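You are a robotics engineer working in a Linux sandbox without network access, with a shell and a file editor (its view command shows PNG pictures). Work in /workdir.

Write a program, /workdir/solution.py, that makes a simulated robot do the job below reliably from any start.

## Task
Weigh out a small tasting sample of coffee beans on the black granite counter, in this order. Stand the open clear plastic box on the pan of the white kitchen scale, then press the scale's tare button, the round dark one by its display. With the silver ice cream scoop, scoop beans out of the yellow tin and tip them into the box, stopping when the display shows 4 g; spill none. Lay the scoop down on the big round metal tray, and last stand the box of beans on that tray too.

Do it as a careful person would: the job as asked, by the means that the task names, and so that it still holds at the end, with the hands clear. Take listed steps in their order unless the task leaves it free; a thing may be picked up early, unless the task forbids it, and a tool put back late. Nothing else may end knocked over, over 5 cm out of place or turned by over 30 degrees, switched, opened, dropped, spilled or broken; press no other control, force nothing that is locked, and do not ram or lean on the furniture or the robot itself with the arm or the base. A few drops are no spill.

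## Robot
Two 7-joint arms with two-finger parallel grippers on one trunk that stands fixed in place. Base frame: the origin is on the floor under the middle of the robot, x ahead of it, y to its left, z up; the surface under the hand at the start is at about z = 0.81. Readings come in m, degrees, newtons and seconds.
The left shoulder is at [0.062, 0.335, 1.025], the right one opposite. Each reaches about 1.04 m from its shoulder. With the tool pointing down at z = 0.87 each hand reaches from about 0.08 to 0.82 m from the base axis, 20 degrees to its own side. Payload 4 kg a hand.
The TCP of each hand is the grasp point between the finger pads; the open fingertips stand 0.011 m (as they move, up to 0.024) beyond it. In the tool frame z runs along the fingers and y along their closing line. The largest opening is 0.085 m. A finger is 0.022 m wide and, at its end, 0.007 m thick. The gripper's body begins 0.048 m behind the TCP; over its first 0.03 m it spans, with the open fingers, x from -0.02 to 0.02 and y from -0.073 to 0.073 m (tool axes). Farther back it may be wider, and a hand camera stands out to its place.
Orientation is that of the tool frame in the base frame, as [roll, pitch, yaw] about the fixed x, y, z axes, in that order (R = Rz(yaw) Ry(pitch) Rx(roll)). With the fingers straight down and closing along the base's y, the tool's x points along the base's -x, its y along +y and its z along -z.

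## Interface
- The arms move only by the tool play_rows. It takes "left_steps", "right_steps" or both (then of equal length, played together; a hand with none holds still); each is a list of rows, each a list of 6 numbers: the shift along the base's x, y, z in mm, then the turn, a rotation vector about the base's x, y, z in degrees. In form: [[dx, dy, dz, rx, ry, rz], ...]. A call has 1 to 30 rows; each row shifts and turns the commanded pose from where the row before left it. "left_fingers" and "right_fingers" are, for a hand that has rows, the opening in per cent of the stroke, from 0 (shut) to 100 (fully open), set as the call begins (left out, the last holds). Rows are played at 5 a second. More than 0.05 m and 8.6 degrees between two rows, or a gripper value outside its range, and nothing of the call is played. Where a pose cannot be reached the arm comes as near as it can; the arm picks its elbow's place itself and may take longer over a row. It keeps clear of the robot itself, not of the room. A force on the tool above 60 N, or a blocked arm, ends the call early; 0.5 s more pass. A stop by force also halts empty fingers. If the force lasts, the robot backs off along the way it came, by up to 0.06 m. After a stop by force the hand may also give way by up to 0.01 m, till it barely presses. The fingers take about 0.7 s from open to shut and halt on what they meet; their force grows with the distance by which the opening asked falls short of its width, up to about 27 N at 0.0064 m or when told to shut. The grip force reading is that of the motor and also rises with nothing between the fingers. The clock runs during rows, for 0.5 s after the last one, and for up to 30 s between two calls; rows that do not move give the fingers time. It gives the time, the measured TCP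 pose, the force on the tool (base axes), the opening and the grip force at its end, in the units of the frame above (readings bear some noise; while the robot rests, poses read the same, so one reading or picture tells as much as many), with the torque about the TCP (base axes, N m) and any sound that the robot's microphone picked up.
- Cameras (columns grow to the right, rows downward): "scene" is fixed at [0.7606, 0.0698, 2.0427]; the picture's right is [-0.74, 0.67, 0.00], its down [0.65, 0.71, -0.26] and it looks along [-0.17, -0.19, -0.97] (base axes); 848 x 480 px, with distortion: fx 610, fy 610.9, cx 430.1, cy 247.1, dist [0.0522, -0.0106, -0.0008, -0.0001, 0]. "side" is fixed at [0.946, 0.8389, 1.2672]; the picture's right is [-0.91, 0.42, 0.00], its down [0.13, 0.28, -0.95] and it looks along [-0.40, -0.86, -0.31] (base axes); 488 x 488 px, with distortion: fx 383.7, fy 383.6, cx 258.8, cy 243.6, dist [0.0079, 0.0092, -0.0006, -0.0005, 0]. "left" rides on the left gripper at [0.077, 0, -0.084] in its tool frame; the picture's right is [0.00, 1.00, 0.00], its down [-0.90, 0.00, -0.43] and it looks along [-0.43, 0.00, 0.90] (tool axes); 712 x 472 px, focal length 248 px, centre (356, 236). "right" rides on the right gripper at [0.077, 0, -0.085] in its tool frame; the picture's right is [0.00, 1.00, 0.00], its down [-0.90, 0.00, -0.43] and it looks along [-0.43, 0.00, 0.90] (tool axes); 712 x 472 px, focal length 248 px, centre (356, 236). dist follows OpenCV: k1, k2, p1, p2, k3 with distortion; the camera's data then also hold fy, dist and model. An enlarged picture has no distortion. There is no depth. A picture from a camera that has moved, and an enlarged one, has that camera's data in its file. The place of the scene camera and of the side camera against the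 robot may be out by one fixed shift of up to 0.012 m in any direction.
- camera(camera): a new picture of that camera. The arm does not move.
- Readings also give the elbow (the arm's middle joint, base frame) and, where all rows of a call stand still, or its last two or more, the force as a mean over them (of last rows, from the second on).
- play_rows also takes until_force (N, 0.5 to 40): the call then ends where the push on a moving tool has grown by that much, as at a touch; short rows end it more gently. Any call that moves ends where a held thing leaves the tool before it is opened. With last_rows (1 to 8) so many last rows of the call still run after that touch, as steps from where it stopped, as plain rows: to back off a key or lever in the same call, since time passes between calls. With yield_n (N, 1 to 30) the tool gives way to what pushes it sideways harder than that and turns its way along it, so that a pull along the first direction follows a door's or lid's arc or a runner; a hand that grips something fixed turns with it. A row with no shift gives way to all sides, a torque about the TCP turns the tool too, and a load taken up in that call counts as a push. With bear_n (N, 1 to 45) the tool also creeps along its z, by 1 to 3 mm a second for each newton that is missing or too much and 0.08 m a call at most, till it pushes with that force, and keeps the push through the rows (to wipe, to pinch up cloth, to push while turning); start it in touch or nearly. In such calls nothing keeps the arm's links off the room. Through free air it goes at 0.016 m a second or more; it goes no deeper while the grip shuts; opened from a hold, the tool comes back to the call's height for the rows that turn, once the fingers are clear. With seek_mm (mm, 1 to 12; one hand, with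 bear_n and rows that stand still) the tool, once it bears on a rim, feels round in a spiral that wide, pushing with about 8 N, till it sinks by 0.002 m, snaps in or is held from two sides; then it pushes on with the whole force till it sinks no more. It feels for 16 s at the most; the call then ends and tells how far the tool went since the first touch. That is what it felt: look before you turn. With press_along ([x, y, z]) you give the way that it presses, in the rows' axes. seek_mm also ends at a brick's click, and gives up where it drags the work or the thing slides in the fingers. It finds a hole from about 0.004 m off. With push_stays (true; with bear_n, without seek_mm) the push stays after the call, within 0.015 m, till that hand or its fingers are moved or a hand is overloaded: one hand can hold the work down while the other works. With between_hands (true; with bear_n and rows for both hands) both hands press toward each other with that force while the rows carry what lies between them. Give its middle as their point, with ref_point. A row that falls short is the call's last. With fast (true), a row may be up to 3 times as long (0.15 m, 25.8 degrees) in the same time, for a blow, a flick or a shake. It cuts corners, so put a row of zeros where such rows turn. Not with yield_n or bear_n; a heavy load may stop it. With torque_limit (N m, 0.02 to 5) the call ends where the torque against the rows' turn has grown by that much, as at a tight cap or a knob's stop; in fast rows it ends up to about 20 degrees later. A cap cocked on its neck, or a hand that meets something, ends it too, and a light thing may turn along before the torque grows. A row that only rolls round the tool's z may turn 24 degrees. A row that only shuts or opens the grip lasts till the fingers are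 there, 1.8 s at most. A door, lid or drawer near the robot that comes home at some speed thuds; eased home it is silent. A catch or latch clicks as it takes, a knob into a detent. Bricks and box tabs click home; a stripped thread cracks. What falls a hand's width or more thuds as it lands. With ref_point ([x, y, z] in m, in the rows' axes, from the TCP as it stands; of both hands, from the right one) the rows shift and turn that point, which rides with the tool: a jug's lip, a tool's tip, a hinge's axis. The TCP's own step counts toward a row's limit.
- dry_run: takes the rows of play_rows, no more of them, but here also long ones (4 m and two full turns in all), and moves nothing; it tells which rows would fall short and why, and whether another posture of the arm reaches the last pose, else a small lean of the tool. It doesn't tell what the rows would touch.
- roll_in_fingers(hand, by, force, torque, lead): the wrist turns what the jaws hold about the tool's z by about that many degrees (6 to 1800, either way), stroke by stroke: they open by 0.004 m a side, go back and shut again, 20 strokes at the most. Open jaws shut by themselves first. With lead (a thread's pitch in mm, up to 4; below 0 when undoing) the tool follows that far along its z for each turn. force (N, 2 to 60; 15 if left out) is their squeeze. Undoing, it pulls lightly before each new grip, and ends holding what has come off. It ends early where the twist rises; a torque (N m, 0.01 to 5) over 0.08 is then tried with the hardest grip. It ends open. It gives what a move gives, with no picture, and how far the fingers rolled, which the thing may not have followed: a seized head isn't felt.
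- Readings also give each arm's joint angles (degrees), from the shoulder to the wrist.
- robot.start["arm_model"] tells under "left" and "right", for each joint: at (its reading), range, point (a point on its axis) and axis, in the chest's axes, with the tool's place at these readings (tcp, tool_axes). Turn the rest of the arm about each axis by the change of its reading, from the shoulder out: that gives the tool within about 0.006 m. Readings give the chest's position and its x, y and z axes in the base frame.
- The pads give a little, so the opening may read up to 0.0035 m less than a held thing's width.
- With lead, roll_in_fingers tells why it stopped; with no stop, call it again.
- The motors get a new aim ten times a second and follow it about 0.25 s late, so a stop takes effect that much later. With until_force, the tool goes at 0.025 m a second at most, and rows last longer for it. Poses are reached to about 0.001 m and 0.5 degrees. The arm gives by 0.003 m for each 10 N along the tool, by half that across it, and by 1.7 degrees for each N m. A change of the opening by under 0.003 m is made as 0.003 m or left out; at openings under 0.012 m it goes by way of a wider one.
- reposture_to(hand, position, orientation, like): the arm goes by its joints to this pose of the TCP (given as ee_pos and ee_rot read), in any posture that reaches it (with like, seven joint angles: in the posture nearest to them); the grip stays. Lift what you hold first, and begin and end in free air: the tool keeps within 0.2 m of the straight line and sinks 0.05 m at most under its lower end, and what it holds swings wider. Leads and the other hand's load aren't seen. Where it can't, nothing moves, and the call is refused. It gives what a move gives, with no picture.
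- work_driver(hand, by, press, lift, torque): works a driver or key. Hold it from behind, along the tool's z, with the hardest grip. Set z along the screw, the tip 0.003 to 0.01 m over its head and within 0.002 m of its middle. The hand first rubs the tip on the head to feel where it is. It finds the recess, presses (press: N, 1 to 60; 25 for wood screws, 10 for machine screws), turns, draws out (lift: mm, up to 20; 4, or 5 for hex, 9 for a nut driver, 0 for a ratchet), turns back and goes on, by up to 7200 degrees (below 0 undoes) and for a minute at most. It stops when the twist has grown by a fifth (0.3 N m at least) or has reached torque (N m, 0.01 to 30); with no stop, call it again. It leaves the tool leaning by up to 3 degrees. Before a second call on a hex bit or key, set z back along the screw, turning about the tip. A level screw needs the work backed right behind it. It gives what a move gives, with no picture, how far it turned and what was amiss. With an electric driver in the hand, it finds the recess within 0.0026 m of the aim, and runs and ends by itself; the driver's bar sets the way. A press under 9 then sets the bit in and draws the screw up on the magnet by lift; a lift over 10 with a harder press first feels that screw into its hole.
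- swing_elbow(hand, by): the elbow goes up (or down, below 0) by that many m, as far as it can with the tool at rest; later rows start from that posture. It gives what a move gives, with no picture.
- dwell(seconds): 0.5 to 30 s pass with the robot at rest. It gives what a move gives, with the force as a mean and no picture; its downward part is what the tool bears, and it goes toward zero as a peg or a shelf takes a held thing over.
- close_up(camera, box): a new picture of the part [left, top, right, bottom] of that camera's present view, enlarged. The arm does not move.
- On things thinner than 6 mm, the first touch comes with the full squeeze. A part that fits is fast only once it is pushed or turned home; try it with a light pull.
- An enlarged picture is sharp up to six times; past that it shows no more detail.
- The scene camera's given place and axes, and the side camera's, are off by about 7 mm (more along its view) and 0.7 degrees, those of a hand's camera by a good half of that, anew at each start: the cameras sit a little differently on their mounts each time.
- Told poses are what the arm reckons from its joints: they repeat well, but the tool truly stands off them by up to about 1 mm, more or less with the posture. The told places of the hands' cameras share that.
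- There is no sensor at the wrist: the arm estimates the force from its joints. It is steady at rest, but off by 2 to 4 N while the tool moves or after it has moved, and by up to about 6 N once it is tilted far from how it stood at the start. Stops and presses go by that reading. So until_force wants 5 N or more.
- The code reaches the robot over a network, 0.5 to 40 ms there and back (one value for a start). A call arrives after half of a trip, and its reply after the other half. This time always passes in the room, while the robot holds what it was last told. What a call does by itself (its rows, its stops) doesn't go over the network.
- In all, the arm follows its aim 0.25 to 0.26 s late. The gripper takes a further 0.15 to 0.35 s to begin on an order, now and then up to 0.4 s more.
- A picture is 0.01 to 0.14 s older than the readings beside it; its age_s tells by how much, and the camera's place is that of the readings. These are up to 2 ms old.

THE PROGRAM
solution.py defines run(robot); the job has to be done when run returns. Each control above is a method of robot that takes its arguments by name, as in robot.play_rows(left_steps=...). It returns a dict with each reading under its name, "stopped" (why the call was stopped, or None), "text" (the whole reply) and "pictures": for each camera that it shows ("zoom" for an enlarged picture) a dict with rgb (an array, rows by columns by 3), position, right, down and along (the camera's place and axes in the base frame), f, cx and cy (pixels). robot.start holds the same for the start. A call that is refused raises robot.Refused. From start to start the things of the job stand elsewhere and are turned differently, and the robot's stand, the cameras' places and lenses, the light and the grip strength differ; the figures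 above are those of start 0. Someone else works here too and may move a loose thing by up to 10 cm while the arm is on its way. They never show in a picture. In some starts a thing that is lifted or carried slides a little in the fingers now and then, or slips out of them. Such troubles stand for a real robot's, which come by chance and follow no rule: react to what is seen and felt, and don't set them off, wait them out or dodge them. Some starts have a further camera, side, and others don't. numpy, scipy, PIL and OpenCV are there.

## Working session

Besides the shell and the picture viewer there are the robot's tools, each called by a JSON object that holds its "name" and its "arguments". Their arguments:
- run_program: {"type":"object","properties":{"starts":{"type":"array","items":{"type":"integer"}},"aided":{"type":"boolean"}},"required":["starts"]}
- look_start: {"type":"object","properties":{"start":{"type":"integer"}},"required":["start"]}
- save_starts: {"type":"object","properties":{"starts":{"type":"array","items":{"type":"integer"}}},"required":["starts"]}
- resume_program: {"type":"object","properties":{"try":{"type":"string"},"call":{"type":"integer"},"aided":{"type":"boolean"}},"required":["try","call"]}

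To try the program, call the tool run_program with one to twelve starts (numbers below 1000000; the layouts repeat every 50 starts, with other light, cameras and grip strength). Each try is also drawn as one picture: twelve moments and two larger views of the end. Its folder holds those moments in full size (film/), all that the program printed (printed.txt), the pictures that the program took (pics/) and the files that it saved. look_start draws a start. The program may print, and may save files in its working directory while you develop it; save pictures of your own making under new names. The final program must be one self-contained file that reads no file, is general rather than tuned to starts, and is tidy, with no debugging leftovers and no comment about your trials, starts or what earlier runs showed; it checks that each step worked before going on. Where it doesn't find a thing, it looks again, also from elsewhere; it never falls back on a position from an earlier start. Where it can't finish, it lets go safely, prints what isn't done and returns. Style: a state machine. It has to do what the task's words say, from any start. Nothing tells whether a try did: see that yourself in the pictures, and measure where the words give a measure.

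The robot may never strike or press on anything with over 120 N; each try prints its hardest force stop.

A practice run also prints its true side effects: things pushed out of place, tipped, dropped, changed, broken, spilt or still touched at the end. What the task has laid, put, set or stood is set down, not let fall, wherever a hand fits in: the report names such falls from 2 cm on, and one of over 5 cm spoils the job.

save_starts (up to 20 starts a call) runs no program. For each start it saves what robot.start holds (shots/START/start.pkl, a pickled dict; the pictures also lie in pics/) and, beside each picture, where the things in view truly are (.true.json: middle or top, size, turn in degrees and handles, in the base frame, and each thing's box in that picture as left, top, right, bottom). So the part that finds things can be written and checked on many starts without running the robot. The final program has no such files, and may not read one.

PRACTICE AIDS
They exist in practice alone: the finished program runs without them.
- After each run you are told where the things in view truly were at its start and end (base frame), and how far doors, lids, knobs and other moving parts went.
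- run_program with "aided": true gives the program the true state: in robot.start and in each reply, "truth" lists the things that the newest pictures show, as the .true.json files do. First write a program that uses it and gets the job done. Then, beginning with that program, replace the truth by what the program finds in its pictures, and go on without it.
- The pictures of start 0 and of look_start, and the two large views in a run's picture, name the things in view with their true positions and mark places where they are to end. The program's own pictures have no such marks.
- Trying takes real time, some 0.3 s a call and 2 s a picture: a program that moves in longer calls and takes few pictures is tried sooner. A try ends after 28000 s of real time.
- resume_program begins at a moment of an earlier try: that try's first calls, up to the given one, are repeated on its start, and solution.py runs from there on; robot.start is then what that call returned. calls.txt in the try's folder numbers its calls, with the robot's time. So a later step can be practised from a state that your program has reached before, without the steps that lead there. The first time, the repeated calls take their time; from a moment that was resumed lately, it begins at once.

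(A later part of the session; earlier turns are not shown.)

```bash
cd /workdir; wc -l dev/src/*.py; cat dev/src/10_head.py dev/src/20_things.py
```

```text
  162 dev/src/10_head.py
  125 dev/src/20_things.py
  297 dev/src/30_sight.py
  278 dev/src/40_arm.py
   73 dev/src/50_scooping.py
  252 dev/src/60_worker.py
  418 dev/src/70_job.py
 1605 total
"""Weigh out 4 g of coffee beans.

A state machine (class Job) stands the box on the scale, tares it, scoops beans from the tin into
the box until the display shows 4 g, and puts the scoop and then the box on the tray.

Lengths are in metres and angles in degrees.  Poses are 4 x 4 matrices in the base frame.  A thing's
frame lies under its middle, on the surface that it stands on.
"""
from collections import Counter, namedtuple
from contextlib import suppress
from dataclasses import dataclass, field, replace
from itertools import product

import cv2
import numpy as np
from numpy.linalg import inv, norm
from scipy.ndimage import gaussian_filter1d
from scipy.optimize import least_squares
from scipy.spatial.transform import Rotation

COUNTER = 0.81
TARGET_GRAMS = 4


class Trouble(Exception):
    """A step did not work; it may be tried again."""


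class OutOfReach(Trouble):
    """No way was found for a move."""


# ---------------------------------------------------------------------------------------- geometry

def shift(x=0.0, y=0.0, z=0.0):
    pose = np.eye(4)
    pose[:3, 3] = x, y, z
    return pose


def turn(axis, degrees):
    i, j = {'x': (1, 2), 'y': (2, 0), 'z': (0, 1)}[axis]
    pose = np.eye(4)
    pose[i, i] = pose[j, j] = np.cos(np.radians(degrees))
    pose[j, i] = np.sin(np.radians(degrees))
    pose[i, j] = -pose[j, i]
    return pose


DOWN = turn('x', 180)


def standing(x, y, yaw=0.0, z=COUNTER):
    return shift(x, y, z) @ turn('z', yaw)


def nudge(values):
    """A shift by the first three values and a turn by the last three, a rotation vector."""
    pose = shift(*values[:3])
    pose[:3, :3] = Rotation.from_rotvec(values[3:], degrees=True).as_matrix()
    return pose


def raised(pose, by):
    return shift(z=by) @ pose


def at_height(pose, z):
    return raised(pose, z - pose[2, 3])


def at_least(pose, z):
    return raised(pose, max(z - pose[2, 3], 0))


def yaw_of(pose):
    return np.degrees(np.arctan2(pose[1, 0], pose[0, 0]))


def wrapped(degrees, period=360):
    return (degrees + period / 2) % period - period / 2


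def apply(pose, points):
    return np.asarray(points) @ np.swapaxes(pose[..., :3, :3], -1, -2) + pose[..., None, :3, 3]


def rotation_vector(matrices):
    return Rotation.from_matrix(matrices[..., :3, :3]).as_rotvec(degrees=True)


def gap(a, b):
    """Distance and angle between two poses."""
    return norm(a[:3, 3] - b[:3, 3]), norm(rotation_vector(a @ inv(b)))


def level_gap(a, b):
    return norm(a[:2, 3] - b[:2, 3])


class Stretch:
    """Straight ways between pairs of poses; the part of the turn that is a yaw may go the long way round."""

    def __init__(self, start, end, long_way=False):
        self.start = start
        self.move = end[:, :3, 3] - start[:, :3, 3]
        whole = Rotation.from_matrix(end[:, :3, :3] @ np.swapaxes(start[:, :3, :3], 1, 2))
        quaternion = whole.as_quat()
        self.yaw = wrapped(np.degrees(2 * np.arctan2(quaternion[:, 2], quaternion[:, 3])))
        self.lean = (self.about_z(-self.yaw) * whole).as_rotvec(degrees=True)
        if long_way:
            self.yaw = self.yaw - np.copysign(360, self.yaw)

    @staticmethod
    def about_z(degrees):
        return Rotation.from_rotvec(np.outer(degrees, [0, 0, 1]), degrees=True)

    def rows_needed(self, step, angle):
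        turning = np.hypot(self.yaw, norm(self.lean, axis=1)).max() * 1.15
        return int(np.ceil(max(norm(self.move, axis=1).max() / step, turning / angle, 1e-6)))

    def at(self, part):
        poses = self.start.copy()
        rotation = self.about_z(self.yaw * part) * Rotation.from_rotvec(self.lean * part, degrees=True)
        poses[:, :3, :3] = rotation.as_matrix() @ poses[:, :3, :3]
        poses[:, :3, 3] += self.move * part
        return poses


@dataclass(frozen=True)
class Block:
    """An upright block with rounded corners: the room that a thing takes."""
    length: float
    width: float
    corner: float
    height: float
    pose: np.ndarray = None

    def at(self, pose):
        return replace(self, pose=pose)

    def side_distance(self, points):
        local = np.abs((points[..., :2] - self.pose[:2, 3]) @ self.pose[:2, :2])
        beyond = local - [self.length / 2 - self.corner, self.width / 2 - self.corner]
        return norm(np.maximum(beyond, 0), axis=-1) + np.minimum(beyond.max(-1), 0) - self.corner

    def distance(self, points):
        side, above = self.side_distance(points), points[..., 2] - self.pose[2, 3] - self.height
        return np.hypot(np.maximum(side, 0), np.maximum(above, 0)) + np.minimum(np.maximum(side, above), 0)

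    def outline(self, spacing):
        """Points round the top edge and their outward normals, in the block's frame."""
        angles = np.radians((np.arange(4)[:, None] * 90 + np.linspace(0, 90, 25)).ravel())
        normals = np.c_[np.cos(angles), np.sin(angles)]
        quadrant = np.repeat([[1, 1], [-1, 1], [-1, -1], [1, -1]], 25, axis=0)
        points = quadrant * [self.length / 2 - self.corner, self.width / 2 - self.corner] + self.corner * normals
        closed = np.c_[points, normals][np.r_[:100, 0]]
        along = np.r_[0, np.cumsum(norm(np.diff(closed[:, :2], axis=0), axis=1))]
        even = np.linspace(0, along[-1], 4 * round(along[-1] / spacing / 4), endpoint=False)
        return tuple(np.split(np.column_stack([np.interp(even, along, column) for column in closed.T]), 2, axis=1))



# ------------------------------------------------------------------------------------------ things

@dataclass(frozen=True)
class Outline:
    """A level line on a thing.  Along its normals a colour channel drops, or, on a ridge, peaks."""
    points: np.ndarray
    normals: np.ndarray
    channel: str
    ridge: bool = False


@dataclass(eq=False)
class Thing:
    name: str
    shape: Block
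    period: int  # The turn after which it looks the same; 0 if it is round.
    outlines: list
    widths: tuple = None  # Least and greatest opening of fingers that hold it.
    opening: int = None  # Per cent, for fingers that reach for it.
    faint_outlines: list = field(default_factory=list)  # Further ones that show on light ground.
    pose: np.ndarray = None
    origin: np.ndarray = None  # Its pose when the robot first touched it.

    @property
    def block(self):
        return self.shape.at(self.pose)

    @property
    def place(self):
        return self.pose[:3, 3]


def disc(radius, height, pose=None):
    return Block(2 * radius, 2 * radius, radius, height, pose)


def top_edge(block, channel, ridge=False, spacing=0.005):
    points, normals = block.outline(spacing)
    points = np.c_[points, np.full(len(points), block.height)]
    return Outline(points if block.pose is None else apply(block.pose, points), np.c_[normals, 0 * normals[:, 0]], channel, ridge)


def handle_sides():
    along = np.tile(np.arange(-0.085, 0.046, 0.005), 2)
    side = np.repeat([1, -1], len(along) // 2)
    radius = np.interp(along, [-0.085, -0.03, 0, 0.02, 0.05], [0.0115, 0.012, 0.009, 0.0075, 0.009])
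    return Outline(np.c_[along, side * radius, np.full(len(along), 0.014)], np.outer(side, [0, 1, 0]), 'grey')


def scoop_from_behind():
    """The outline of the bowl and the neck, and the near rim, as the camera of the hand that holds the scoop sees them."""
    def ring(around, radius, sunk):
        normals = np.c_[np.cos(np.radians(around)), np.sin(np.radians(around)), 0 * around]
        points = np.reshape(radius, (-1, 1)) * normals
        points[:, 2] = 0.056 * points[:, 0] - sunk
        return points + [0.071, 0, 0.0191], normals
    around, knots = np.arange(-144, 145, 6), [85, 100, 120, 144]
    bowl, normals = ring(around, np.interp(np.abs(around), knots, [0.0239, 0.0231, 0.02, 0.0161]),
                         np.interp(np.abs(around), knots, [0, 0.007, 0.0135, 0.018]))
    handle = handle_sides()
    neck = handle.points[:, 0] > 0
    return [Outline(np.r_[bowl, handle.points[neck] * [1, 1.08, 1]], np.r_[normals, handle.normals[neck]], 'bright'),
            Outline(*ring(np.arange(110, 251, 7), 0.0232, 0), 'bright', ridge=True)]


# The scale's x runs from its display to its pan, the scoop's from its handle to its bowl.
SCALE = Block(0.22, 0.17, 0.02, 0.018)
DISPLAY = Block(0.024, 0.06, 0.001, 0.018, shift(-0.086))
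BUTTON = disc(0.009, 0.021, shift(-0.086, -0.055))
PAN = shift(0.028, 0, SCALE.height)
BOX = Block(0.162, 0.09, 0.025, 0.061)
BOX_FLOOR = Block(0.134, 0.062, 0.015, 0.002)
TIN = disc(0.045, 0.085)
TRAY = disc(0.19, 0.018)
TRAY_FLOOR, TRAY_FLOOR_RADIUS = 0.007, 0.165
SCOOP = Block(0.192, 0.048, 0.02, 0.026)
BOWL, LIP = shift(0.072, 0, 0.021), shift(0.0963, 0, 0.021)
LID = Block(0.17, 0.098, 0.028, 0.017)
MUG = disc(0.065, 0.08)


def things_of_the_job():
    tin_rim, bowl_rim = disc(0.0443, TIN.height), disc(0.024, 0.021, shift(0.072))
    return [
        Thing('scale', SCALE, 360, [top_edge(SCALE, 'grey', spacing=0.008), top_edge(DISPLAY, 'dark'),
                                    top_edge(BUTTON, 'dark', spacing=0.003)]),
        Thing('tray', TRAY, 0, [top_edge(disc(0.193, TRAY.height), 'grey', spacing=0.012)]),
        Thing('box', BOX, 180, [top_edge(BOX, 'grey')], (0.002, 0.014), 40, [top_edge(BOX_FLOOR, 'grey')]),
        Thing('tin', TIN, 0, [top_edge(tin_rim, 'bright', True), top_edge(tin_rim, 'yellow', True)], (0.0006, 0.018), 35),
        Thing('scoop', SCOOP, 360, [handle_sides(), top_edge(bowl_rim, 'grey', spacing=0.003)], (0.015, 0.032), 60),
        Thing('lid', LID, 180, [top_edge(LID, 'blue')]),
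        Thing('mug', MUG, 0, [])]


# A grip is the tool's pose in the held thing's frame.  Each comes with a cost; the cheapest that works is taken.

def leaning(lean):
    """The tool pointing down and, by the lean, along x, with its camera on the side of x."""
    return turn('y', -lean) @ DOWN


def box_grips():
    long_wall, short_wall = shift(0, 0.042, 0.053) @ turn('x', -7), turn('z', 90) @ shift(0, 0.078, 0.053) @ turn('x', -7)
    return [(cost + abs(lean) / 60, turn('z', half) @ wall @ turn('z', flip) @ leaning(lean))
            for (cost, wall), half, flip, lean in product([(0, long_wall), (1.5, short_wall)], (0, 180), (0, 180), (-20, 0, 20, 35))]


def tin_grips():
    return [(lean / 30, turn('z', around) @ shift(0, 0.0437, 0.075) @ turn('z', flip) @ leaning(lean))
            for around, flip, lean in product(range(0, 360, 30), (0, 180), (0, 20, 35, 45))]


def handle_grip(along, lean, flip=0):
    height = 0.0227 * np.cos(np.radians(lean)) + 0.011 * np.sin(np.radians(abs(lean))) + 0.0015
    return shift(along, 0, height) @ turn('z', flip) @ leaning(lean)


def scoop_grips():
    return [(abs(lean) / 100 + flip / 180, handle_grip(-0.04, lean, flip)) for flip, lean in product((0, 180), (-25, 0, 25, 45, 60))]


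def digging_grips():
    return [(0, handle_grip(-0.055, 60)), (0.6, handle_grip(-0.055, 48))]
```

```bash
cd /workdir; cat dev/src/30_sight.py
```

```text
# ------------------------------------------------------------------------------------------- sight

CHANNELS = {
    'bright': lambda rgb: rgb.mean(-1),
    'dark': lambda rgb: -rgb.mean(-1),
    'grey': lambda rgb: 2 * rgb.min(-1) - rgb.max(-1),
    'yellow': lambda rgb: rgb[..., :2].min(-1) - rgb[..., 2],
    'blue': lambda rgb: rgb[..., 2] - rgb[..., :2].max(-1)}

# The display's letters as 9 rows of 6 cells, each with its share of ink from 0 to 9.
GLYPHS = {
    '0': '058960 495594 780088 970069 970069 970069 780087 495594 059850',
    '1': '049900 699900 517900 007900 007900 007900 007900 448944 999999',
    '2': '168861 795696 550098 000396 003881 039810 297000 895444 999999',
    '3': '169961 695597 330088 002594 008971 001287 540069 795598 169972',
    '4': '001880 005990 019890 065590 281590 661691 899999 111691 000480',
    '5': '599995 595442 690100 798981 795697 000089 440089 796796 169960',
    '6': '058971 495485 780000 975651 996696 970069 870069 495597 058861',
    '7': '999999 555698 000493 001970 006920 019700 049400 069300 079200',
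    '8': '169971 693496 780087 395593 189981 781187 960079 793397 279971',
    '9': '169950 794594 960087 960088 795699 167588 000087 783593 279940',
    'g': '179768 693299 870069 970059 780089 497799 024269 372287 169971'}


class Picture:
    """A picture with its camera.  The camera's frame has x to the right, y down and z along the view."""

    def __init__(self, data, on_hand=False, mount_error=np.eye(4)):
        self.rgb = np.asarray(data['rgb'], np.float32)
        self.told_pose = shift(*data['position'])
        self.told_pose[:3, :3] = Rotation.from_matrix(np.transpose([data['right'], data['down'], data['along']])).as_matrix()
        self.pose = self.told_pose @ mount_error
        self.focal = np.array([data['f'], data.get('fy', data['f'])])
        self.centre = np.array([data['cx'], data['cy']])
        self.distortion = data.get('dist')
        self.on_hand = on_hand

    def rays(self, points):
        """Sideways offsets at unit depth, and depths."""
        local = (points - self.pose[:3, 3]) @ self.pose[:3, :3]
        depth = np.maximum(local[..., 2:], 0.001)
        return local[..., :2] / depth, depth[..., 0]

    def pixels(self, points):
        rays = self.rays(points)[0].clip(-3, 3)
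        if self.distortion is not None:
            k1, k2, p1, p2, k3 = self.distortion
            x, y, square = rays[..., 0], rays[..., 1], (rays ** 2).sum(-1).clip(0, 2)
            rays = rays * (1 + square * (k1 + square * (k2 + square * k3)))[..., None] + np.stack(
                [2 * p1 * x * y + p2 * (square + 2 * x * x), 2 * p2 * x * y + p1 * (square + 2 * y * y)], -1)
        return self.centre + self.focal * rays

    def shows(self, points):
        """Whether the points lie in the picture and clear of the camera's own gripper."""
        pixels = self.pixels(points)
        inside = ((pixels > 3) & (pixels < np.array(self.rgb.shape[1::-1]) - 4)).all(-1)
        if self.on_hand:
            rays = self.rays(points)[0]
            inside &= rays[..., 1] < 0.17 + 0.4 * np.maximum(np.abs(rays[..., 0]) - 0.35, 0)
        return inside

    def colours(self, points):
        pixels = self.pixels(points).astype(np.float32)
        return cv2.remap(self.rgb, pixels, None, cv2.INTER_LINEAR, borderMode=cv2.BORDER_REPLICATE)

    def from_above(self, frame, half_cells, step, block=None):
        """The frame's plane, rows along its x and columns along its y, and the cells in view and not on the block's edge."""
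        def grid(finer):
            x, y = (step * ((np.arange((2 * half + 1) * finer) + 0.5) / finer - half - 0.5) for half in half_cells)
            return frame[:3, 3] + x[:, None, None] * frame[:3, 0] + y[None, :, None] * frame[:3, 1]
        finer = int(np.clip(np.ceil(step * self.focal[0] / norm(frame[:3, 3] - self.pose[:3, 3]) / 1.5), 1, 3))
        shown = self.shows(grid(1))
        if block is not None:
            eye, top = self.pose[:3, 3], block.pose[2, 3] + block.height
            shown &= np.abs(block.side_distance(eye + (grid(1) - eye) * (eye[2] - top) / (eye[2] - frame[2, 3]))) > 0.007
        return cv2.resize(self.colours(grid(finer)), shown.shape[::-1], interpolation=cv2.INTER_AREA), shown


def doubled(vectors):
    """Level vectors with their angles doubled and their lengths squared, so that opposite ones become alike."""
    x, y = vectors[..., 0], vectors[..., 1]
    return np.stack([x * x - y * y, 2 * x * y], -1)


def search(picture, thing, frame, reach, yaws, step=0.003, support=None):
    """The pose within reach (x, y) of the frame where the thing's outlines match best, and how well, up to 1.

    On a light support the outlines are faint, and lighter or darker than it; the support's own edge does not count.
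    """
    faint = support is not None
    outlines = thing.outlines + (thing.faint_outlines if faint else [])
    size = int(np.hypot(thing.shape.length, thing.shape.width) / 2 / step) + 3
    cells = np.ceil(np.array(reach) / step).astype(int)
    scores, in_view = np.zeros((2, len(yaws), *(2 * cells + 1)), np.float32)
    for outline in outlines:
        rgb, shown = picture.from_above(raised(frame, outline.points[0, 2]), cells + size, step, support)
        channel = cv2.GaussianBlur(CHANNELS['bright' if faint else outline.channel](rgb), (0, 0), 0.9)
        slope = np.dstack(np.gradient(channel)) / (cv2.GaussianBlur(rgb.mean(-1), (0, 0), 1.5) + 20)[..., None]
        slope *= (shown / np.sqrt((slope ** 2).sum(-1) + (0.005 if faint else 0.06) ** 2))[..., None]
        if faint:
            slope = cv2.GaussianBlur(doubled(slope), (0, 0), 0.8)
        points, normals, weight = outline.points, outline.normals, 1.0
        if outline.ridge:
            normals, weight = np.r_[normals, -normals], 0.5
            points = np.r_[points, points] + 1.1 * step * normals
        for index, yaw in enumerate(yaws):
            pattern = np.zeros((2 * size + 1, 2 * size + 1, 3), np.float32)
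            rows, columns = (np.round(apply(turn('z', yaw), points)[:, :2] / step).astype(int) + size).T
            inward = apply(turn('z', yaw), -normals)[:, :2]
            np.add.at(pattern, (rows, columns), weight * np.c_[doubled(inward) if faint else inward, np.ones(len(rows))])
            scores[index] += cv2.matchTemplate(slope, pattern[..., :2].copy(), cv2.TM_CCORR)
            in_view[index] += cv2.matchTemplate(shown.astype(np.float32), pattern[..., 2].copy(), cv2.TM_CCORR)
    total = sum(len(outline.points) for outline in outlines)
    scores /= np.maximum(in_view, 0.4 * total) * 0.8 + 0.2 * total
    index, *cell = np.unravel_index(scores.argmax(), scores.shape)
    return frame @ shift(*(cell - cells) * step) @ turn('z', yaws[index]), float(scores.max())


@dataclass
class Marks:
    """Points of a thing's outlines, each with the line in a picture on which it was seen."""
    picture: Picture
    points: np.ndarray
    rays: np.ndarray
    normals: np.ndarray
    sought: int

    def misses(self, pose):
        rays, depth = self.picture.rays(apply(pose, self.points))
        return ((rays - self.rays) * self.normals).sum(-1) * depth


def find_marks(picture, outlines, pose, reach, faintest):
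    """Looks across the outlines, as far as reach to either side, for the edges that belong to them."""
    found, sought = [], 0
    for outline in outlines:
        points, normals = apply(pose, outline.points), outline.normals @ pose[:3, :3].T
        tangents = np.cross(pose[:3, 2], normals)
        pixel = np.median(picture.rays(points)[1]) / picture.focal[0]
        blur = max(0.8 * pixel, reach / 8, 0.0005 * outline.ridge)
        step = blur / 2
        offsets = step * np.arange(-int(reach / step) - 6, int(reach / step) + 7)
        across = points[:, None] + offsets[:, None] * normals[:, None]
        rgb = np.mean([picture.colours(across + part * tangents[:, None]) for part in (-0.001, 0, 0.001)], 0)
        profile = CHANNELS[outline.channel](rgb) / (rgb.mean((1, 2))[:, None] + 20)
        strength = -gaussian_filter1d(profile, 2, order=1 + outline.ridge, mode='nearest') * (10 if outline.ridge else 5)
        peaks = (strength > np.roll(strength, 1, 1)) & (strength >= np.roll(strength, -1, 1)) & (np.abs(offsets) <= reach)
        best = (peaks * np.sqrt(strength.clip(0)) * (1 - 0.5 * (offsets / reach) ** 2)).argmax(1).clip(1, len(offsets) - 2)
        before, peak, after = (strength[np.arange(len(best)), best + side] for side in (-1, 0, 1))
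        offset = offsets[best] + step * ((after - before) / (2 * (2 * peak - before - after) + 1e-9)).clip(-1, 1)
        spots = points + offset[:, None] * normals
        rays = picture.rays(spots)[0]
        square = (picture.rays(spots + 0.001 * tangents)[0] - rays)[:, ::-1] * [1, -1]
        shown = picture.shows(points)
        sought += shown.sum()
        row = np.c_[outline.points, rays, square / (norm(square, axis=1, keepdims=True) + 1e-12)]
        found.append(row[shown & (peak > faintest) & (best > 1)])
    return Marks(picture, *np.split(np.concatenate(found), [3, 5], axis=1), sought)


def robust_solution(misses, values, leeway, tolerance):
    """Improves the values, each expected within its leeway of zero, so that most misses fall under the tolerance."""
    def residuals(scaled):
        miss = misses(scaled * leeway) / tolerance
        return np.r_[np.sign(miss) * np.sqrt(np.log1p(miss ** 2)), scaled]
    return least_squares(residuals, values / leeway, max_nfev=25).x * leeway


def fit(picture, outlines, guess, leeway, reaches=(0.007, 0.004, 0.003), faintest=0.12):
    """Nudges the guess onto the outlines in the picture.

    Gives the pose, the share of the outlines in view that agree with it, and the marks.
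    """
    values, leeway = np.zeros(6), np.array(leeway) + 1e-6
    for reach in reaches:
        marks = find_marks(picture, outlines, guess @ nudge(values), reach, faintest)
        values = robust_solution(lambda tried: marks.misses(guess @ nudge(tried)), values, leeway, reach / 4)
    pose = guess @ nudge(values)
    tolerance = max(0.0015, 1.2 * norm(pose[:3, 3] - picture.pose[:3, 3]) / picture.focal[0])
    total = sum(len(outline.points) for outline in outlines)
    return pose, (np.abs(marks.misses(pose)) < tolerance).sum() / max(marks.sought, 0.35 * total), marks


def locate(picture, thing, near, reach, support=None):
    """The pose of a thing that stands within reach (x, y) of a frame, at its height; None if it is not seen there."""
    if support is not None:
        pose, match = search(picture, thing, near, reach, np.arange(0, thing.period, 3), 0.002, support)
        return pose if match > 0.44 else None
    guess, match = search(picture, thing, near, reach, np.arange(0, thing.period or 1, 6), 0.003 if max(reach) < 0.2 else 0.004)
    pose, share, _ = fit(picture, thing.outlines, guess, [0.01, 0.01, 0, 0, 0, 5 * bool(thing.period)])
    return pose if match + share > 1.15 else None


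def locate_red(picture, others):
    """The pose of a red thing of the mug's size that stands apart from the other blocks, or None."""
    spots = np.stack(np.meshgrid(np.arange(0.3, 1.1, 0.005), np.arange(-1, 1, 0.005), [COUNTER + MUG.height / 2]), -1)[:, :, 0]
    red, green, blue = np.moveaxis(picture.colours(spots), -1, 0)
    sight = picture.pose[:3, 3] - spots
    found = picture.shows(spots) & (sight[..., 2] > 0.6 * norm(sight, axis=-1))
    found &= (red > 1.45 * np.maximum(green, blue) + 8) & (green < blue + 0.17 * red)
    for block in others:
        found &= block.side_distance(spots) > 0.015
    share = cv2.GaussianBlur(np.float32(found), (0, 0), 5)
    return standing(*spots.reshape(-1, 3)[share.argmax(), :2]) if share.max() > 0.25 else None


def bare_counter(picture, block):
    """Whether the picture shows nothing but the dark counter where the block would stand."""
    ring = np.c_[block.outline(0.01)[0] * 1.2, np.zeros(len(block.outline(0.01)[0]))]
    spots = apply(block.pose, np.linspace(0, 1, 8)[:, None, None] * ring)
    middle = np.stack(np.meshgrid(np.arange(0.45, 0.9, 0.02), np.arange(-0.5, 0.5, 0.02), [COUNTER]), -1)[:, :, 0]
    return picture.shows(spots).all() and (picture.colours(spots).max(-1) > 1.6 * np.median(picture.colours(middle)) + 15).mean() < 0.02


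def read_display(picture, scale_pose):
    """The grams that the display shows, or None if it cannot be read."""
    window = Thing('display', DISPLAY, 360, [top_edge(DISPLAY.at(None), 'dark', spacing=0.003)])
    guess, _ = search(picture, window, scale_pose @ DISPLAY.pose, (0.015, 0.015), [0], 0.0015)
    pose, share, _ = fit(picture, window.outlines, guess, [0.003, 0.003, 0.003, 0, 0, 1], (0.003, 0.002))
    rgb, _ = picture.from_above(pose @ standing(0, 0, 180, DISPLAY.height), (44, 112), 0.00025)
    grey = cv2.GaussianBlur(rgb.mean(-1), (0, 0), 1)
    _, labels, boxes, _ = cv2.connectedComponentsWithStats(np.uint8(grey < np.percentile(grey, [2, 70]).mean()))
    text = ''
    for label in np.argsort(boxes[1:, cv2.CC_STAT_LEFT]) + 1:
        left, top, width, height, area = boxes[label]
        if area > 150:
            ink = np.float32(labels[top:top + height, left:left + width] == label)
            cells = 9 * cv2.resize(ink, (6, 9), interpolation=cv2.INTER_AREA).ravel()
            misfit, letter = min((np.abs(cells - list(map(int, rows.replace(' ', '')))).mean(), letter)
                                 for letter, rows in GLYPHS.items())
            text += letter if misfit < 1.2 else '?'
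    return int(text[:-1]) if share > 0.7 and text.endswith('g') and text[:-1].isdigit() else None


def measure_grip(picture, tool, grip):
    """The grip on the scoop, which may have pivoted or slid between the pads; None if it is not clearly seen."""
    outlines = scoop_from_behind()
    scoops = np.array([tool @ turn('y', pivot) @ inv(grip) @ shift(y=aside)
                       for pivot, aside in product(np.arange(-24, 12, 0.5), (-0.0015, 0, 0.0015))])
    inner, outer = (picture.colours(apply(scoops, outlines[0].points + offset * outlines[0].normals)).mean(-1)
                    for offset in (-0.001, 0.0015))
    guess = scoops[np.tanh(2 * (inner - outer) / (inner + outer + 40)).mean(1).argmax()]
    pose, share, _ = fit(picture, outlines, guess, [0.004, 0.001, 0.004, 0, 2, 0], (0.003, 0.002, 0.0012))
    return inv(pose) @ tool if share > 0.8 else None


class Eyes:
    """The cameras, and the errors of their mounts as far as these are known."""

    def __init__(self, body):
        self.body = body
        self.first = dict(body.readings['pictures'])
        self.fixed = [camera for camera in ('scene', 'side') if camera in self.first]
        self.mounts = {arm.name: (arm, inv(arm.pose) @ Picture(self.first[arm.name]).pose) for arm in body.arms}
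        self.errors = dict.fromkeys(self.first, np.eye(4))

    def picture(self, camera):
        data = self.body.call('camera', camera=camera)['pictures'][camera]
        return Picture(data, camera in self.mounts, self.errors[camera])

    def view(self, camera):
        """The camera's first picture, moved to where the camera is now."""
        view = Picture(self.first[camera], camera in self.mounts)
        if camera in self.mounts:
            arm, mount = self.mounts[camera]
            view.pose = arm.pose @ mount
        return view

    def close_up(self, camera, point, radius):
        view = self.view(camera)
        half = radius * view.focal[0] / view.rays(point)[1]
        corners = (view.pixels(point) + np.array([[-half], [half]])).clip(0, view.rgb.shape[1::-1])
        data = self.body.call('close_up', camera=camera, box=corners.astype(int).ravel().tolist())['pictures']['zoom']
        return Picture(data, camera in self.mounts, self.errors[camera])

    def calibrate(self, sightings, guess):
        """Finds the mount errors from each camera's marks of one standing thing; gives that thing's pose."""
        def misses(values):
            for (camera, series), error in zip(sightings.items(), values[3:].reshape(-1, 6)):
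                self.errors[camera] = nudge(error)
                for marks in series:
                    marks.picture.pose = marks.picture.told_pose @ self.errors[camera]
            pose = guess @ standing(*values[:3], z=0)
            return np.concatenate([marks.misses(pose) for series in sightings.values() for marks in series])
        mount = np.array([0.001, 0.001, 0.002, 0.1, 0.1, 0.1])
        leeway = np.concatenate([[0.05, 0.05, 5]] + [mount * (1 if camera in self.mounts else 2) for camera in sightings])
        values = np.zeros(len(leeway))
        for tolerance in (0.004, 0.0015, 0.0006):
            values = robust_solution(misses, values, leeway, tolerance)
        misses(values)
        pose = guess @ standing(*values[:3], z=0)
        if any(np.median(np.abs(marks.misses(pose))) > 0.005 for series in sightings.values() for marks in series):
            self.errors = dict.fromkeys(self.first, np.eye(4))
            raise Trouble('the views of the scale disagree')
        return pose
```

```bash
cd /workdir; cat dev/src/40_arm.py
```

```text
# -------------------------------------------------------------------------------------------- arms

# Longest row (m, degrees) of each pace.
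QUICK, STEADY, SLOW = (0.09, 18), (0.04, 8), (0.012, 5)
REST = np.zeros(6)

# Balls (x, y, z, radius) that cover the gripper, its camera and the wrist, in the tool frame.
TOOL_BALLS = np.array([
    [0, 0.02, -0.002, 0.012], [0, -0.02, -0.002, 0.012], [0, 0.04, -0.055, 0.026], [0, -0.04, -0.055, 0.026],
    [0, 0, -0.1, 0.042], [0, 0, -0.15, 0.046], [0, 0, -0.2, 0.049], [0, 0, -0.255, 0.052], [0, 0, -0.31, 0.055],
    [0.077, 0, -0.1, 0.03], [0.055, 0, -0.165, 0.042]])
BALL_RADII = np.r_[TOOL_BALLS[:, 3], [0.055] * 5]
CAMERA_PLACE = shift(0.077, 0, -0.085)
WRIST, WRIST_REACH = 0.31, 0.71  # From the TCP to the wrist, and at most from the shoulder to the wrist.
TRUNK = Block(0.2, 0.42, 0.05, 1.7, shift())
TRAVEL = COUNTER + 0.16
ENOUGH_SLACK, AMPLE_SLACK = 0.3, 1.2

# One of several routes, with the joints at its end.
Choice = namedtuple('Choice', 'cost index joints')


class Arm:
    """One arm: its model, a forecast of how it will follow rows, and its moves."""

    def __init__(self, body, name):
        self.body, self.name = body, name
        self.side = 1 if name == 'left' else -1
        model = body.readings['arm_model'][name]
        chest = shift(*body.readings['chest position'])
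        chest[:3, :3] = np.transpose(body.readings['chest axes'])
        self.rest = np.radians(model['at'])
        self.lowest, self.highest = np.radians(model['range']).T
        self.points = apply(chest, model['point'])
        self.axes = np.array(model['axis']) @ chest[:3, :3].T
        self.axes /= norm(self.axes, axis=1, keepdims=True)
        self.crosses = np.cross(np.eye(3), self.axes[:, None])
        tool = shift(*model['tcp'])
        tool[:3, :3] = Rotation.from_matrix(np.transpose(model['tool_axes'])).as_matrix()
        self.tool = chest @ tool
        self.shoulder = self.points[1]
        self.home = standing(0.28, self.side * 0.71, self.side * 30, COUNTER + 0.26) @ DOWN
        self.home_joints = self.upright_joints(self.home)
        self.holding = None
        self.grip = None

    @property
    def pose(self):
        pose = shift(*self.body.readings[self.name + '_ee_pos'])
        pose[:3, :3] = Rotation.from_euler('xyz', self.body.readings[self.name + '_ee_rot'], degrees=True).as_matrix()
        return pose

    @property
    def joints(self):
        return np.radians([self.body.readings[self.name + '_joint angles']])

    @property
    def width(self):
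        return self.body.readings[self.name + '_width']

    # The model

    def forward(self, joints):
        """Tool poses, and each joint's point and axis, for rows of joint angles."""
        moved = np.tile(np.eye(4), (len(joints), 1, 1))
        points, axes = [], []
        for angle, point, axis, cross in zip((joints - self.rest).T[..., None, None], self.points, self.axes, self.crosses):
            points.append(moved[:, :3, :3] @ point + moved[:, :3, 3])
            axes.append(moved[:, :3, :3] @ axis)
            moved[:, :3, :3] = moved[:, :3, :3] @ (np.eye(3) + np.sin(angle) * cross + (1 - np.cos(angle)) * (cross @ cross))
            moved[:, :3, 3] = points[-1] - moved[:, :3, :3] @ point
        return moved @ self.tool, np.stack(points, 1), np.stack(axes, 1)

    def follow(self, joints, aims):
        """The least change of the joints toward the aims, as the robot's controller makes it."""
        tool, points, axes = self.forward(joints)
        error = np.c_[aims[:, :3, 3] - tool[:, :3, 3],
                      0.3 * np.radians(rotation_vector(aims[:, :3, :3] @ np.swapaxes(tool[:, :3, :3], 1, 2)))]
        effect = np.concatenate([np.cross(axes, tool[:, None, :3, 3] - points), 0.3 * axes], 2)
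        change = (effect @ np.linalg.solve(np.swapaxes(effect, 1, 2) @ effect + 4e-4 * np.eye(6), error[..., None]))[..., 0]
        change *= np.minimum(1, 0.5 / (np.abs(change).max(1, keepdims=True) + 1e-9))
        return np.clip(joints + change, self.lowest, self.highest)

    def upright_joints(self, pose):
        """The joints that reach the pose with the upper arm leaning forward and neither arm bone twisted."""
        joints = np.radians([[base, 20, 0, 80, 0, 85, wrist] for base, wrist in product((-90, 0, 90), repeat=2)])
        for _ in range(30):
            joints = self.follow(joints, np.broadcast_to(pose, (len(joints), 4, 4)))
        miss = norm(self.forward(joints)[0] - pose, axis=(1, 2))
        return joints[[(100 * miss + np.abs(joints[:, [0, 2, 4]]).sum(1) - joints[:, 1]).argmin()]]

    def balls(self, joints):
        """Centres of the balls that cover the arm from the upper arm on, and the tool poses."""
        tool, points, _ = self.forward(joints)
        elbow, wrist = points[:, 3], tool[:, :3, 3] - WRIST * tool[:, :3, 2]
        links = [(self.shoulder + 2 * elbow) / 3, elbow] + [elbow + part * (wrist - elbow) for part in (0.25, 0.5, 0.75)]
        return np.concatenate([apply(tool, TOOL_BALLS[:, :3]), np.stack(links, 1)], 1), tool

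    def slack(self, joints, aims, blocks, other):
        """What the arm has to spare in itself, and from its surroundings: in centimetres and tens of degrees."""
        centres, tool = self.balls(joints)
        miss = norm(tool[:, :3] - aims[:, :3], axis=1) @ [0.2, 0.2, 0.2, 1]
        limits = np.degrees(np.minimum(joints - self.lowest, self.highest - joints)).min(1)
        trunk = (TRUNK.distance(centres[:, :-5]) - BALL_RADII[:-5]).min(1)
        room = centres[..., 2] - COUNTER
        for block in blocks:
            room = np.minimum(room, block.distance(centres))
        for posture in other:
            room = np.minimum(room, (norm(centres[:, :, None] - posture, axis=-1) - BALL_RADII).min(2) - 0.015)
        return np.array([np.minimum.reduce([limits / 10, trunk / 0.01, (0.012 - miss) / 0.004]),
                         (room - BALL_RADII).min(1) / 0.01]).clip(max=2)

    def run_through(self, stretch, joints, blocks, other):
        least = np.full((2, len(joints)), 2.0)
        steps = stretch.rows_needed(0.05, 14)
        lacking = (1 - self.slack(joints, stretch.start, blocks, other)).clip(0)
        for step in range(1, steps + 1):
            aims = stretch.at(step / steps)
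            joints = self.follow(self.follow(joints, aims), aims)
            least = np.minimum(least, self.slack(joints, aims, blocks, other) + lacking * (1 - step / steps))
        return joints, least

    def forecast(self, routes, blocks=(), joints=None, other=()):
        """Follows routes of key poses in thought; other holds the balls of the other arm, for each of its postures.

        Gives each route's least slack, its joints from key to key, and which of its stretches yaw the long way round.
        """
        postures = [np.broadcast_to(self.joints if joints is None else joints, (len(routes), 7))]
        least, last, long_ways = np.full(len(routes), 2.0), self.forward(postures[0])[0], []
        for key in np.swapaxes(routes, 0, 1):
            ends, long_way = postures[-1].copy(), np.zeros(len(routes), bool)
            alive = np.flatnonzero(least >= min(least.max(), 0))
            stretch = Stretch(last[alive], key[alive])
            ends[alive], slack = self.run_through(stretch, ends[alive], blocks, other)
            doubtful = np.flatnonzero((slack[0] < 1) & (np.abs(stretch.yaw) > 30))
            if len(doubtful):
                routes_in_doubt = alive[doubtful]
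                stretch = Stretch(last[routes_in_doubt], key[routes_in_doubt], True)
                other_ends, other_slack = self.run_through(stretch, postures[-1][routes_in_doubt], blocks, other)
                better = other_slack[0] > slack[0, doubtful] + 0.3
                slack[:, doubtful[better]] = other_slack[:, better]
                ends[routes_in_doubt[better]], long_way[routes_in_doubt[better]] = other_ends[better], True
            least[alive], last = np.minimum(least[alive], slack.min(0)), key
            postures.append(ends)
            long_ways.append(long_way)
        return least, np.stack(postures, 1), np.transpose(long_ways)

    def rank(self, routes, costs, blocks, joints=None, other=()):
        """The routes that work, cheapest first; scant slack and long joint travel add to their costs."""
        if not len(routes):
            return []
        slack, postures, _ = self.forecast(np.asarray(routes), blocks, joints, other)
        costs = costs + (AMPLE_SLACK - slack).clip(0) * 1.5 + 0.04 * np.abs(np.diff(postures, axis=1)).sum((1, 2))
        return [Choice(costs[index], index, postures[index, -1:]) for index in np.argsort(costs) if slack[index] >= ENOUGH_SLACK]

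    def way_to(self, pose, joints=None):
        """Up to the height of travel, across, and down to the pose."""
        start = self.pose if joints is None else self.forward(joints)[0][0]
        return [self.over(start), self.over(pose), pose]

    def reaches(self, poses):
        """Whether the arm is long enough for any of the poses."""
        return (norm(poses[:, :3, 3] - WRIST * poses[:, :3, 2] - self.shoulder, axis=1) < WRIST_REACH + 0.01).any()

    def over(self, pose):
        """The pose at the height of travel, drawn in toward the shoulder as far as the arm's length asks."""
        high = at_least(pose, TRAVEL)
        wrist = high[:3, 3] - WRIST * high[:3, 2] - self.shoulder
        beyond = norm(wrist[:2]) - np.sqrt(max(WRIST_REACH ** 2 - wrist[2] ** 2, 0))
        return shift(*-wrist[:2] / norm(wrist[:2]) * np.clip(beyond, 0, high[2, 3] - pose[2, 3])) @ high

    # Moves

    def play(self, rows, fingers=None, **options):
        """Plays rows; tells why the robot stopped, if it did."""
        if fingers is not None:
            options[self.name + '_fingers'] = fingers
        for first in range(0, len(rows), 30):
            steps = {self.name + '_steps': np.asarray(rows[first:first + 30], float).tolist()}
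            stopped = self.body.call('play_rows', **steps, **options)['stopped']
            if stopped:
                return stopped
        return None

    def rows_to(self, keys, pace, eased=False):
        poses = [self.pose]
        wide = np.abs(Stretch(np.array(poses + keys[:-1]), np.array(keys)).yaw).max() > 30
        for key, long_way in zip(keys, self.forecast(np.array([keys]))[2][0] if wide else [False] * len(keys)):
            stretch = Stretch(poses[-1][None], key[None], long_way)
            count = stretch.rows_needed(*pace)
            if eased:
                parts = (1 - np.cos(np.linspace(0, np.pi, int(count * 1.6) + 3)[1:])) / 2
            else:
                parts = np.arange(1, count + 1) / count
            poses += [stretch.at(part)[0] for part in parts]
        poses = np.array(poses)
        return np.c_[1000 * np.diff(poses[:, :3, 3], axis=0), rotation_vector(poses[1:] @ inv(poses[:-1]))]

    def go(self, keys, pace=STEADY, fingers=None, eased=False):
        """Moves through the key poses and checks that the tool arrives with what it holds."""
        for _ in range(3):
            rows = self.rows_to(keys, pace, eased)
            stopped = self.play([*rows, REST] if pace is QUICK else rows, fingers, fast=pace is QUICK)
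            self.check_hold(stopped)
            distance, angle = gap(self.pose, keys[-1])
            if distance < 0.005 and angle < 2.5:
                return
            if stopped or distance > 0.03 or angle > 12:
                break
            keys = keys[-1:]
        raise Trouble(f'the {self.name} hand ended {distance:.3f} m and {angle:.0f} degrees from its aim ({stopped})')

    def feel_toward(self, pose, force):
        """Moves slowly until the pose or a touch; tells how far short the tool stopped."""
        self.check_hold(self.play(self.rows_to([pose], (0.005, 4)), until_force=force))
        return gap(self.pose, pose)[0]

    def set_fingers(self, opening):
        self.play([REST], opening)

    def check_hold(self, stopped):
        if self.holding and stopped and 'left the tool' in stopped:
            self.body.call('dwell', seconds=1.0)
        if self.holding and self.width < self.holding.widths[0]:
            thing, self.holding = self.holding, None
            fallen = self.pose @ inv(self.grip)
            thing.pose = standing(*fallen[:2, 3], yaw_of(fallen))
            raise Trouble(f'the {thing.name} slipped out of the {self.name} hand')

    def straighten(self):
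        """Goes home by the joints, into the upright posture, from which the routes to the counter are in range."""
        def by_joints():
            orientation = Rotation.from_matrix(self.home[:3, :3]).as_euler('xyz', degrees=True)
            self.body.call('reposture_to', hand=self.name, position=self.home[:3, 3].tolist(),
                           orientation=orientation.tolist(), like=np.degrees(self.home_joints[0]).tolist())
        if self.pose[2, 3] < TRAVEL:
            self.play(self.rows_to([self.over(self.pose)], STEADY))
        try:
            by_joints()
        except Trouble:
            self.play(self.rows_to(self.way_to(self.home), STEADY))
            with suppress(Trouble):
                by_joints()

    def park(self, blocks):
        """Goes home, out of the way of the other arm and of the cameras."""
        if gap(self.pose, self.home)[0] > 0.02:
            route = self.way_to(self.home)
            for choice in self.rank([route], 0, blocks, other=self.body.other(self).posture()):
                if np.abs(choice.joints - self.home_joints).max() < 1:
                    return self.go(route, QUICK)
        if np.abs(self.joints - self.home_joints).max() > 1 or gap(self.pose, self.home)[0] > 0.02:
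            self.straighten()

    def posture(self, joints=None):
        return self.balls(self.joints if joints is None else joints)[0]


class Body:
    """The robot's readings and arms."""

    def __init__(self, robot):
        self.robot = robot
        self.readings = dict(robot.start)
        self.arms = [Arm(self, 'left'), Arm(self, 'right')]

    def other(self, arm):
        return self.arms[arm is self.arms[0]]

    def call(self, control, **arguments):
        try:
            reply = getattr(self.robot, control)(**arguments)
        except self.robot.Refused as refusal:
            raise Trouble(f'{control} was refused: {refusal}') from refusal
        self.readings.update(reply)
        return reply
```

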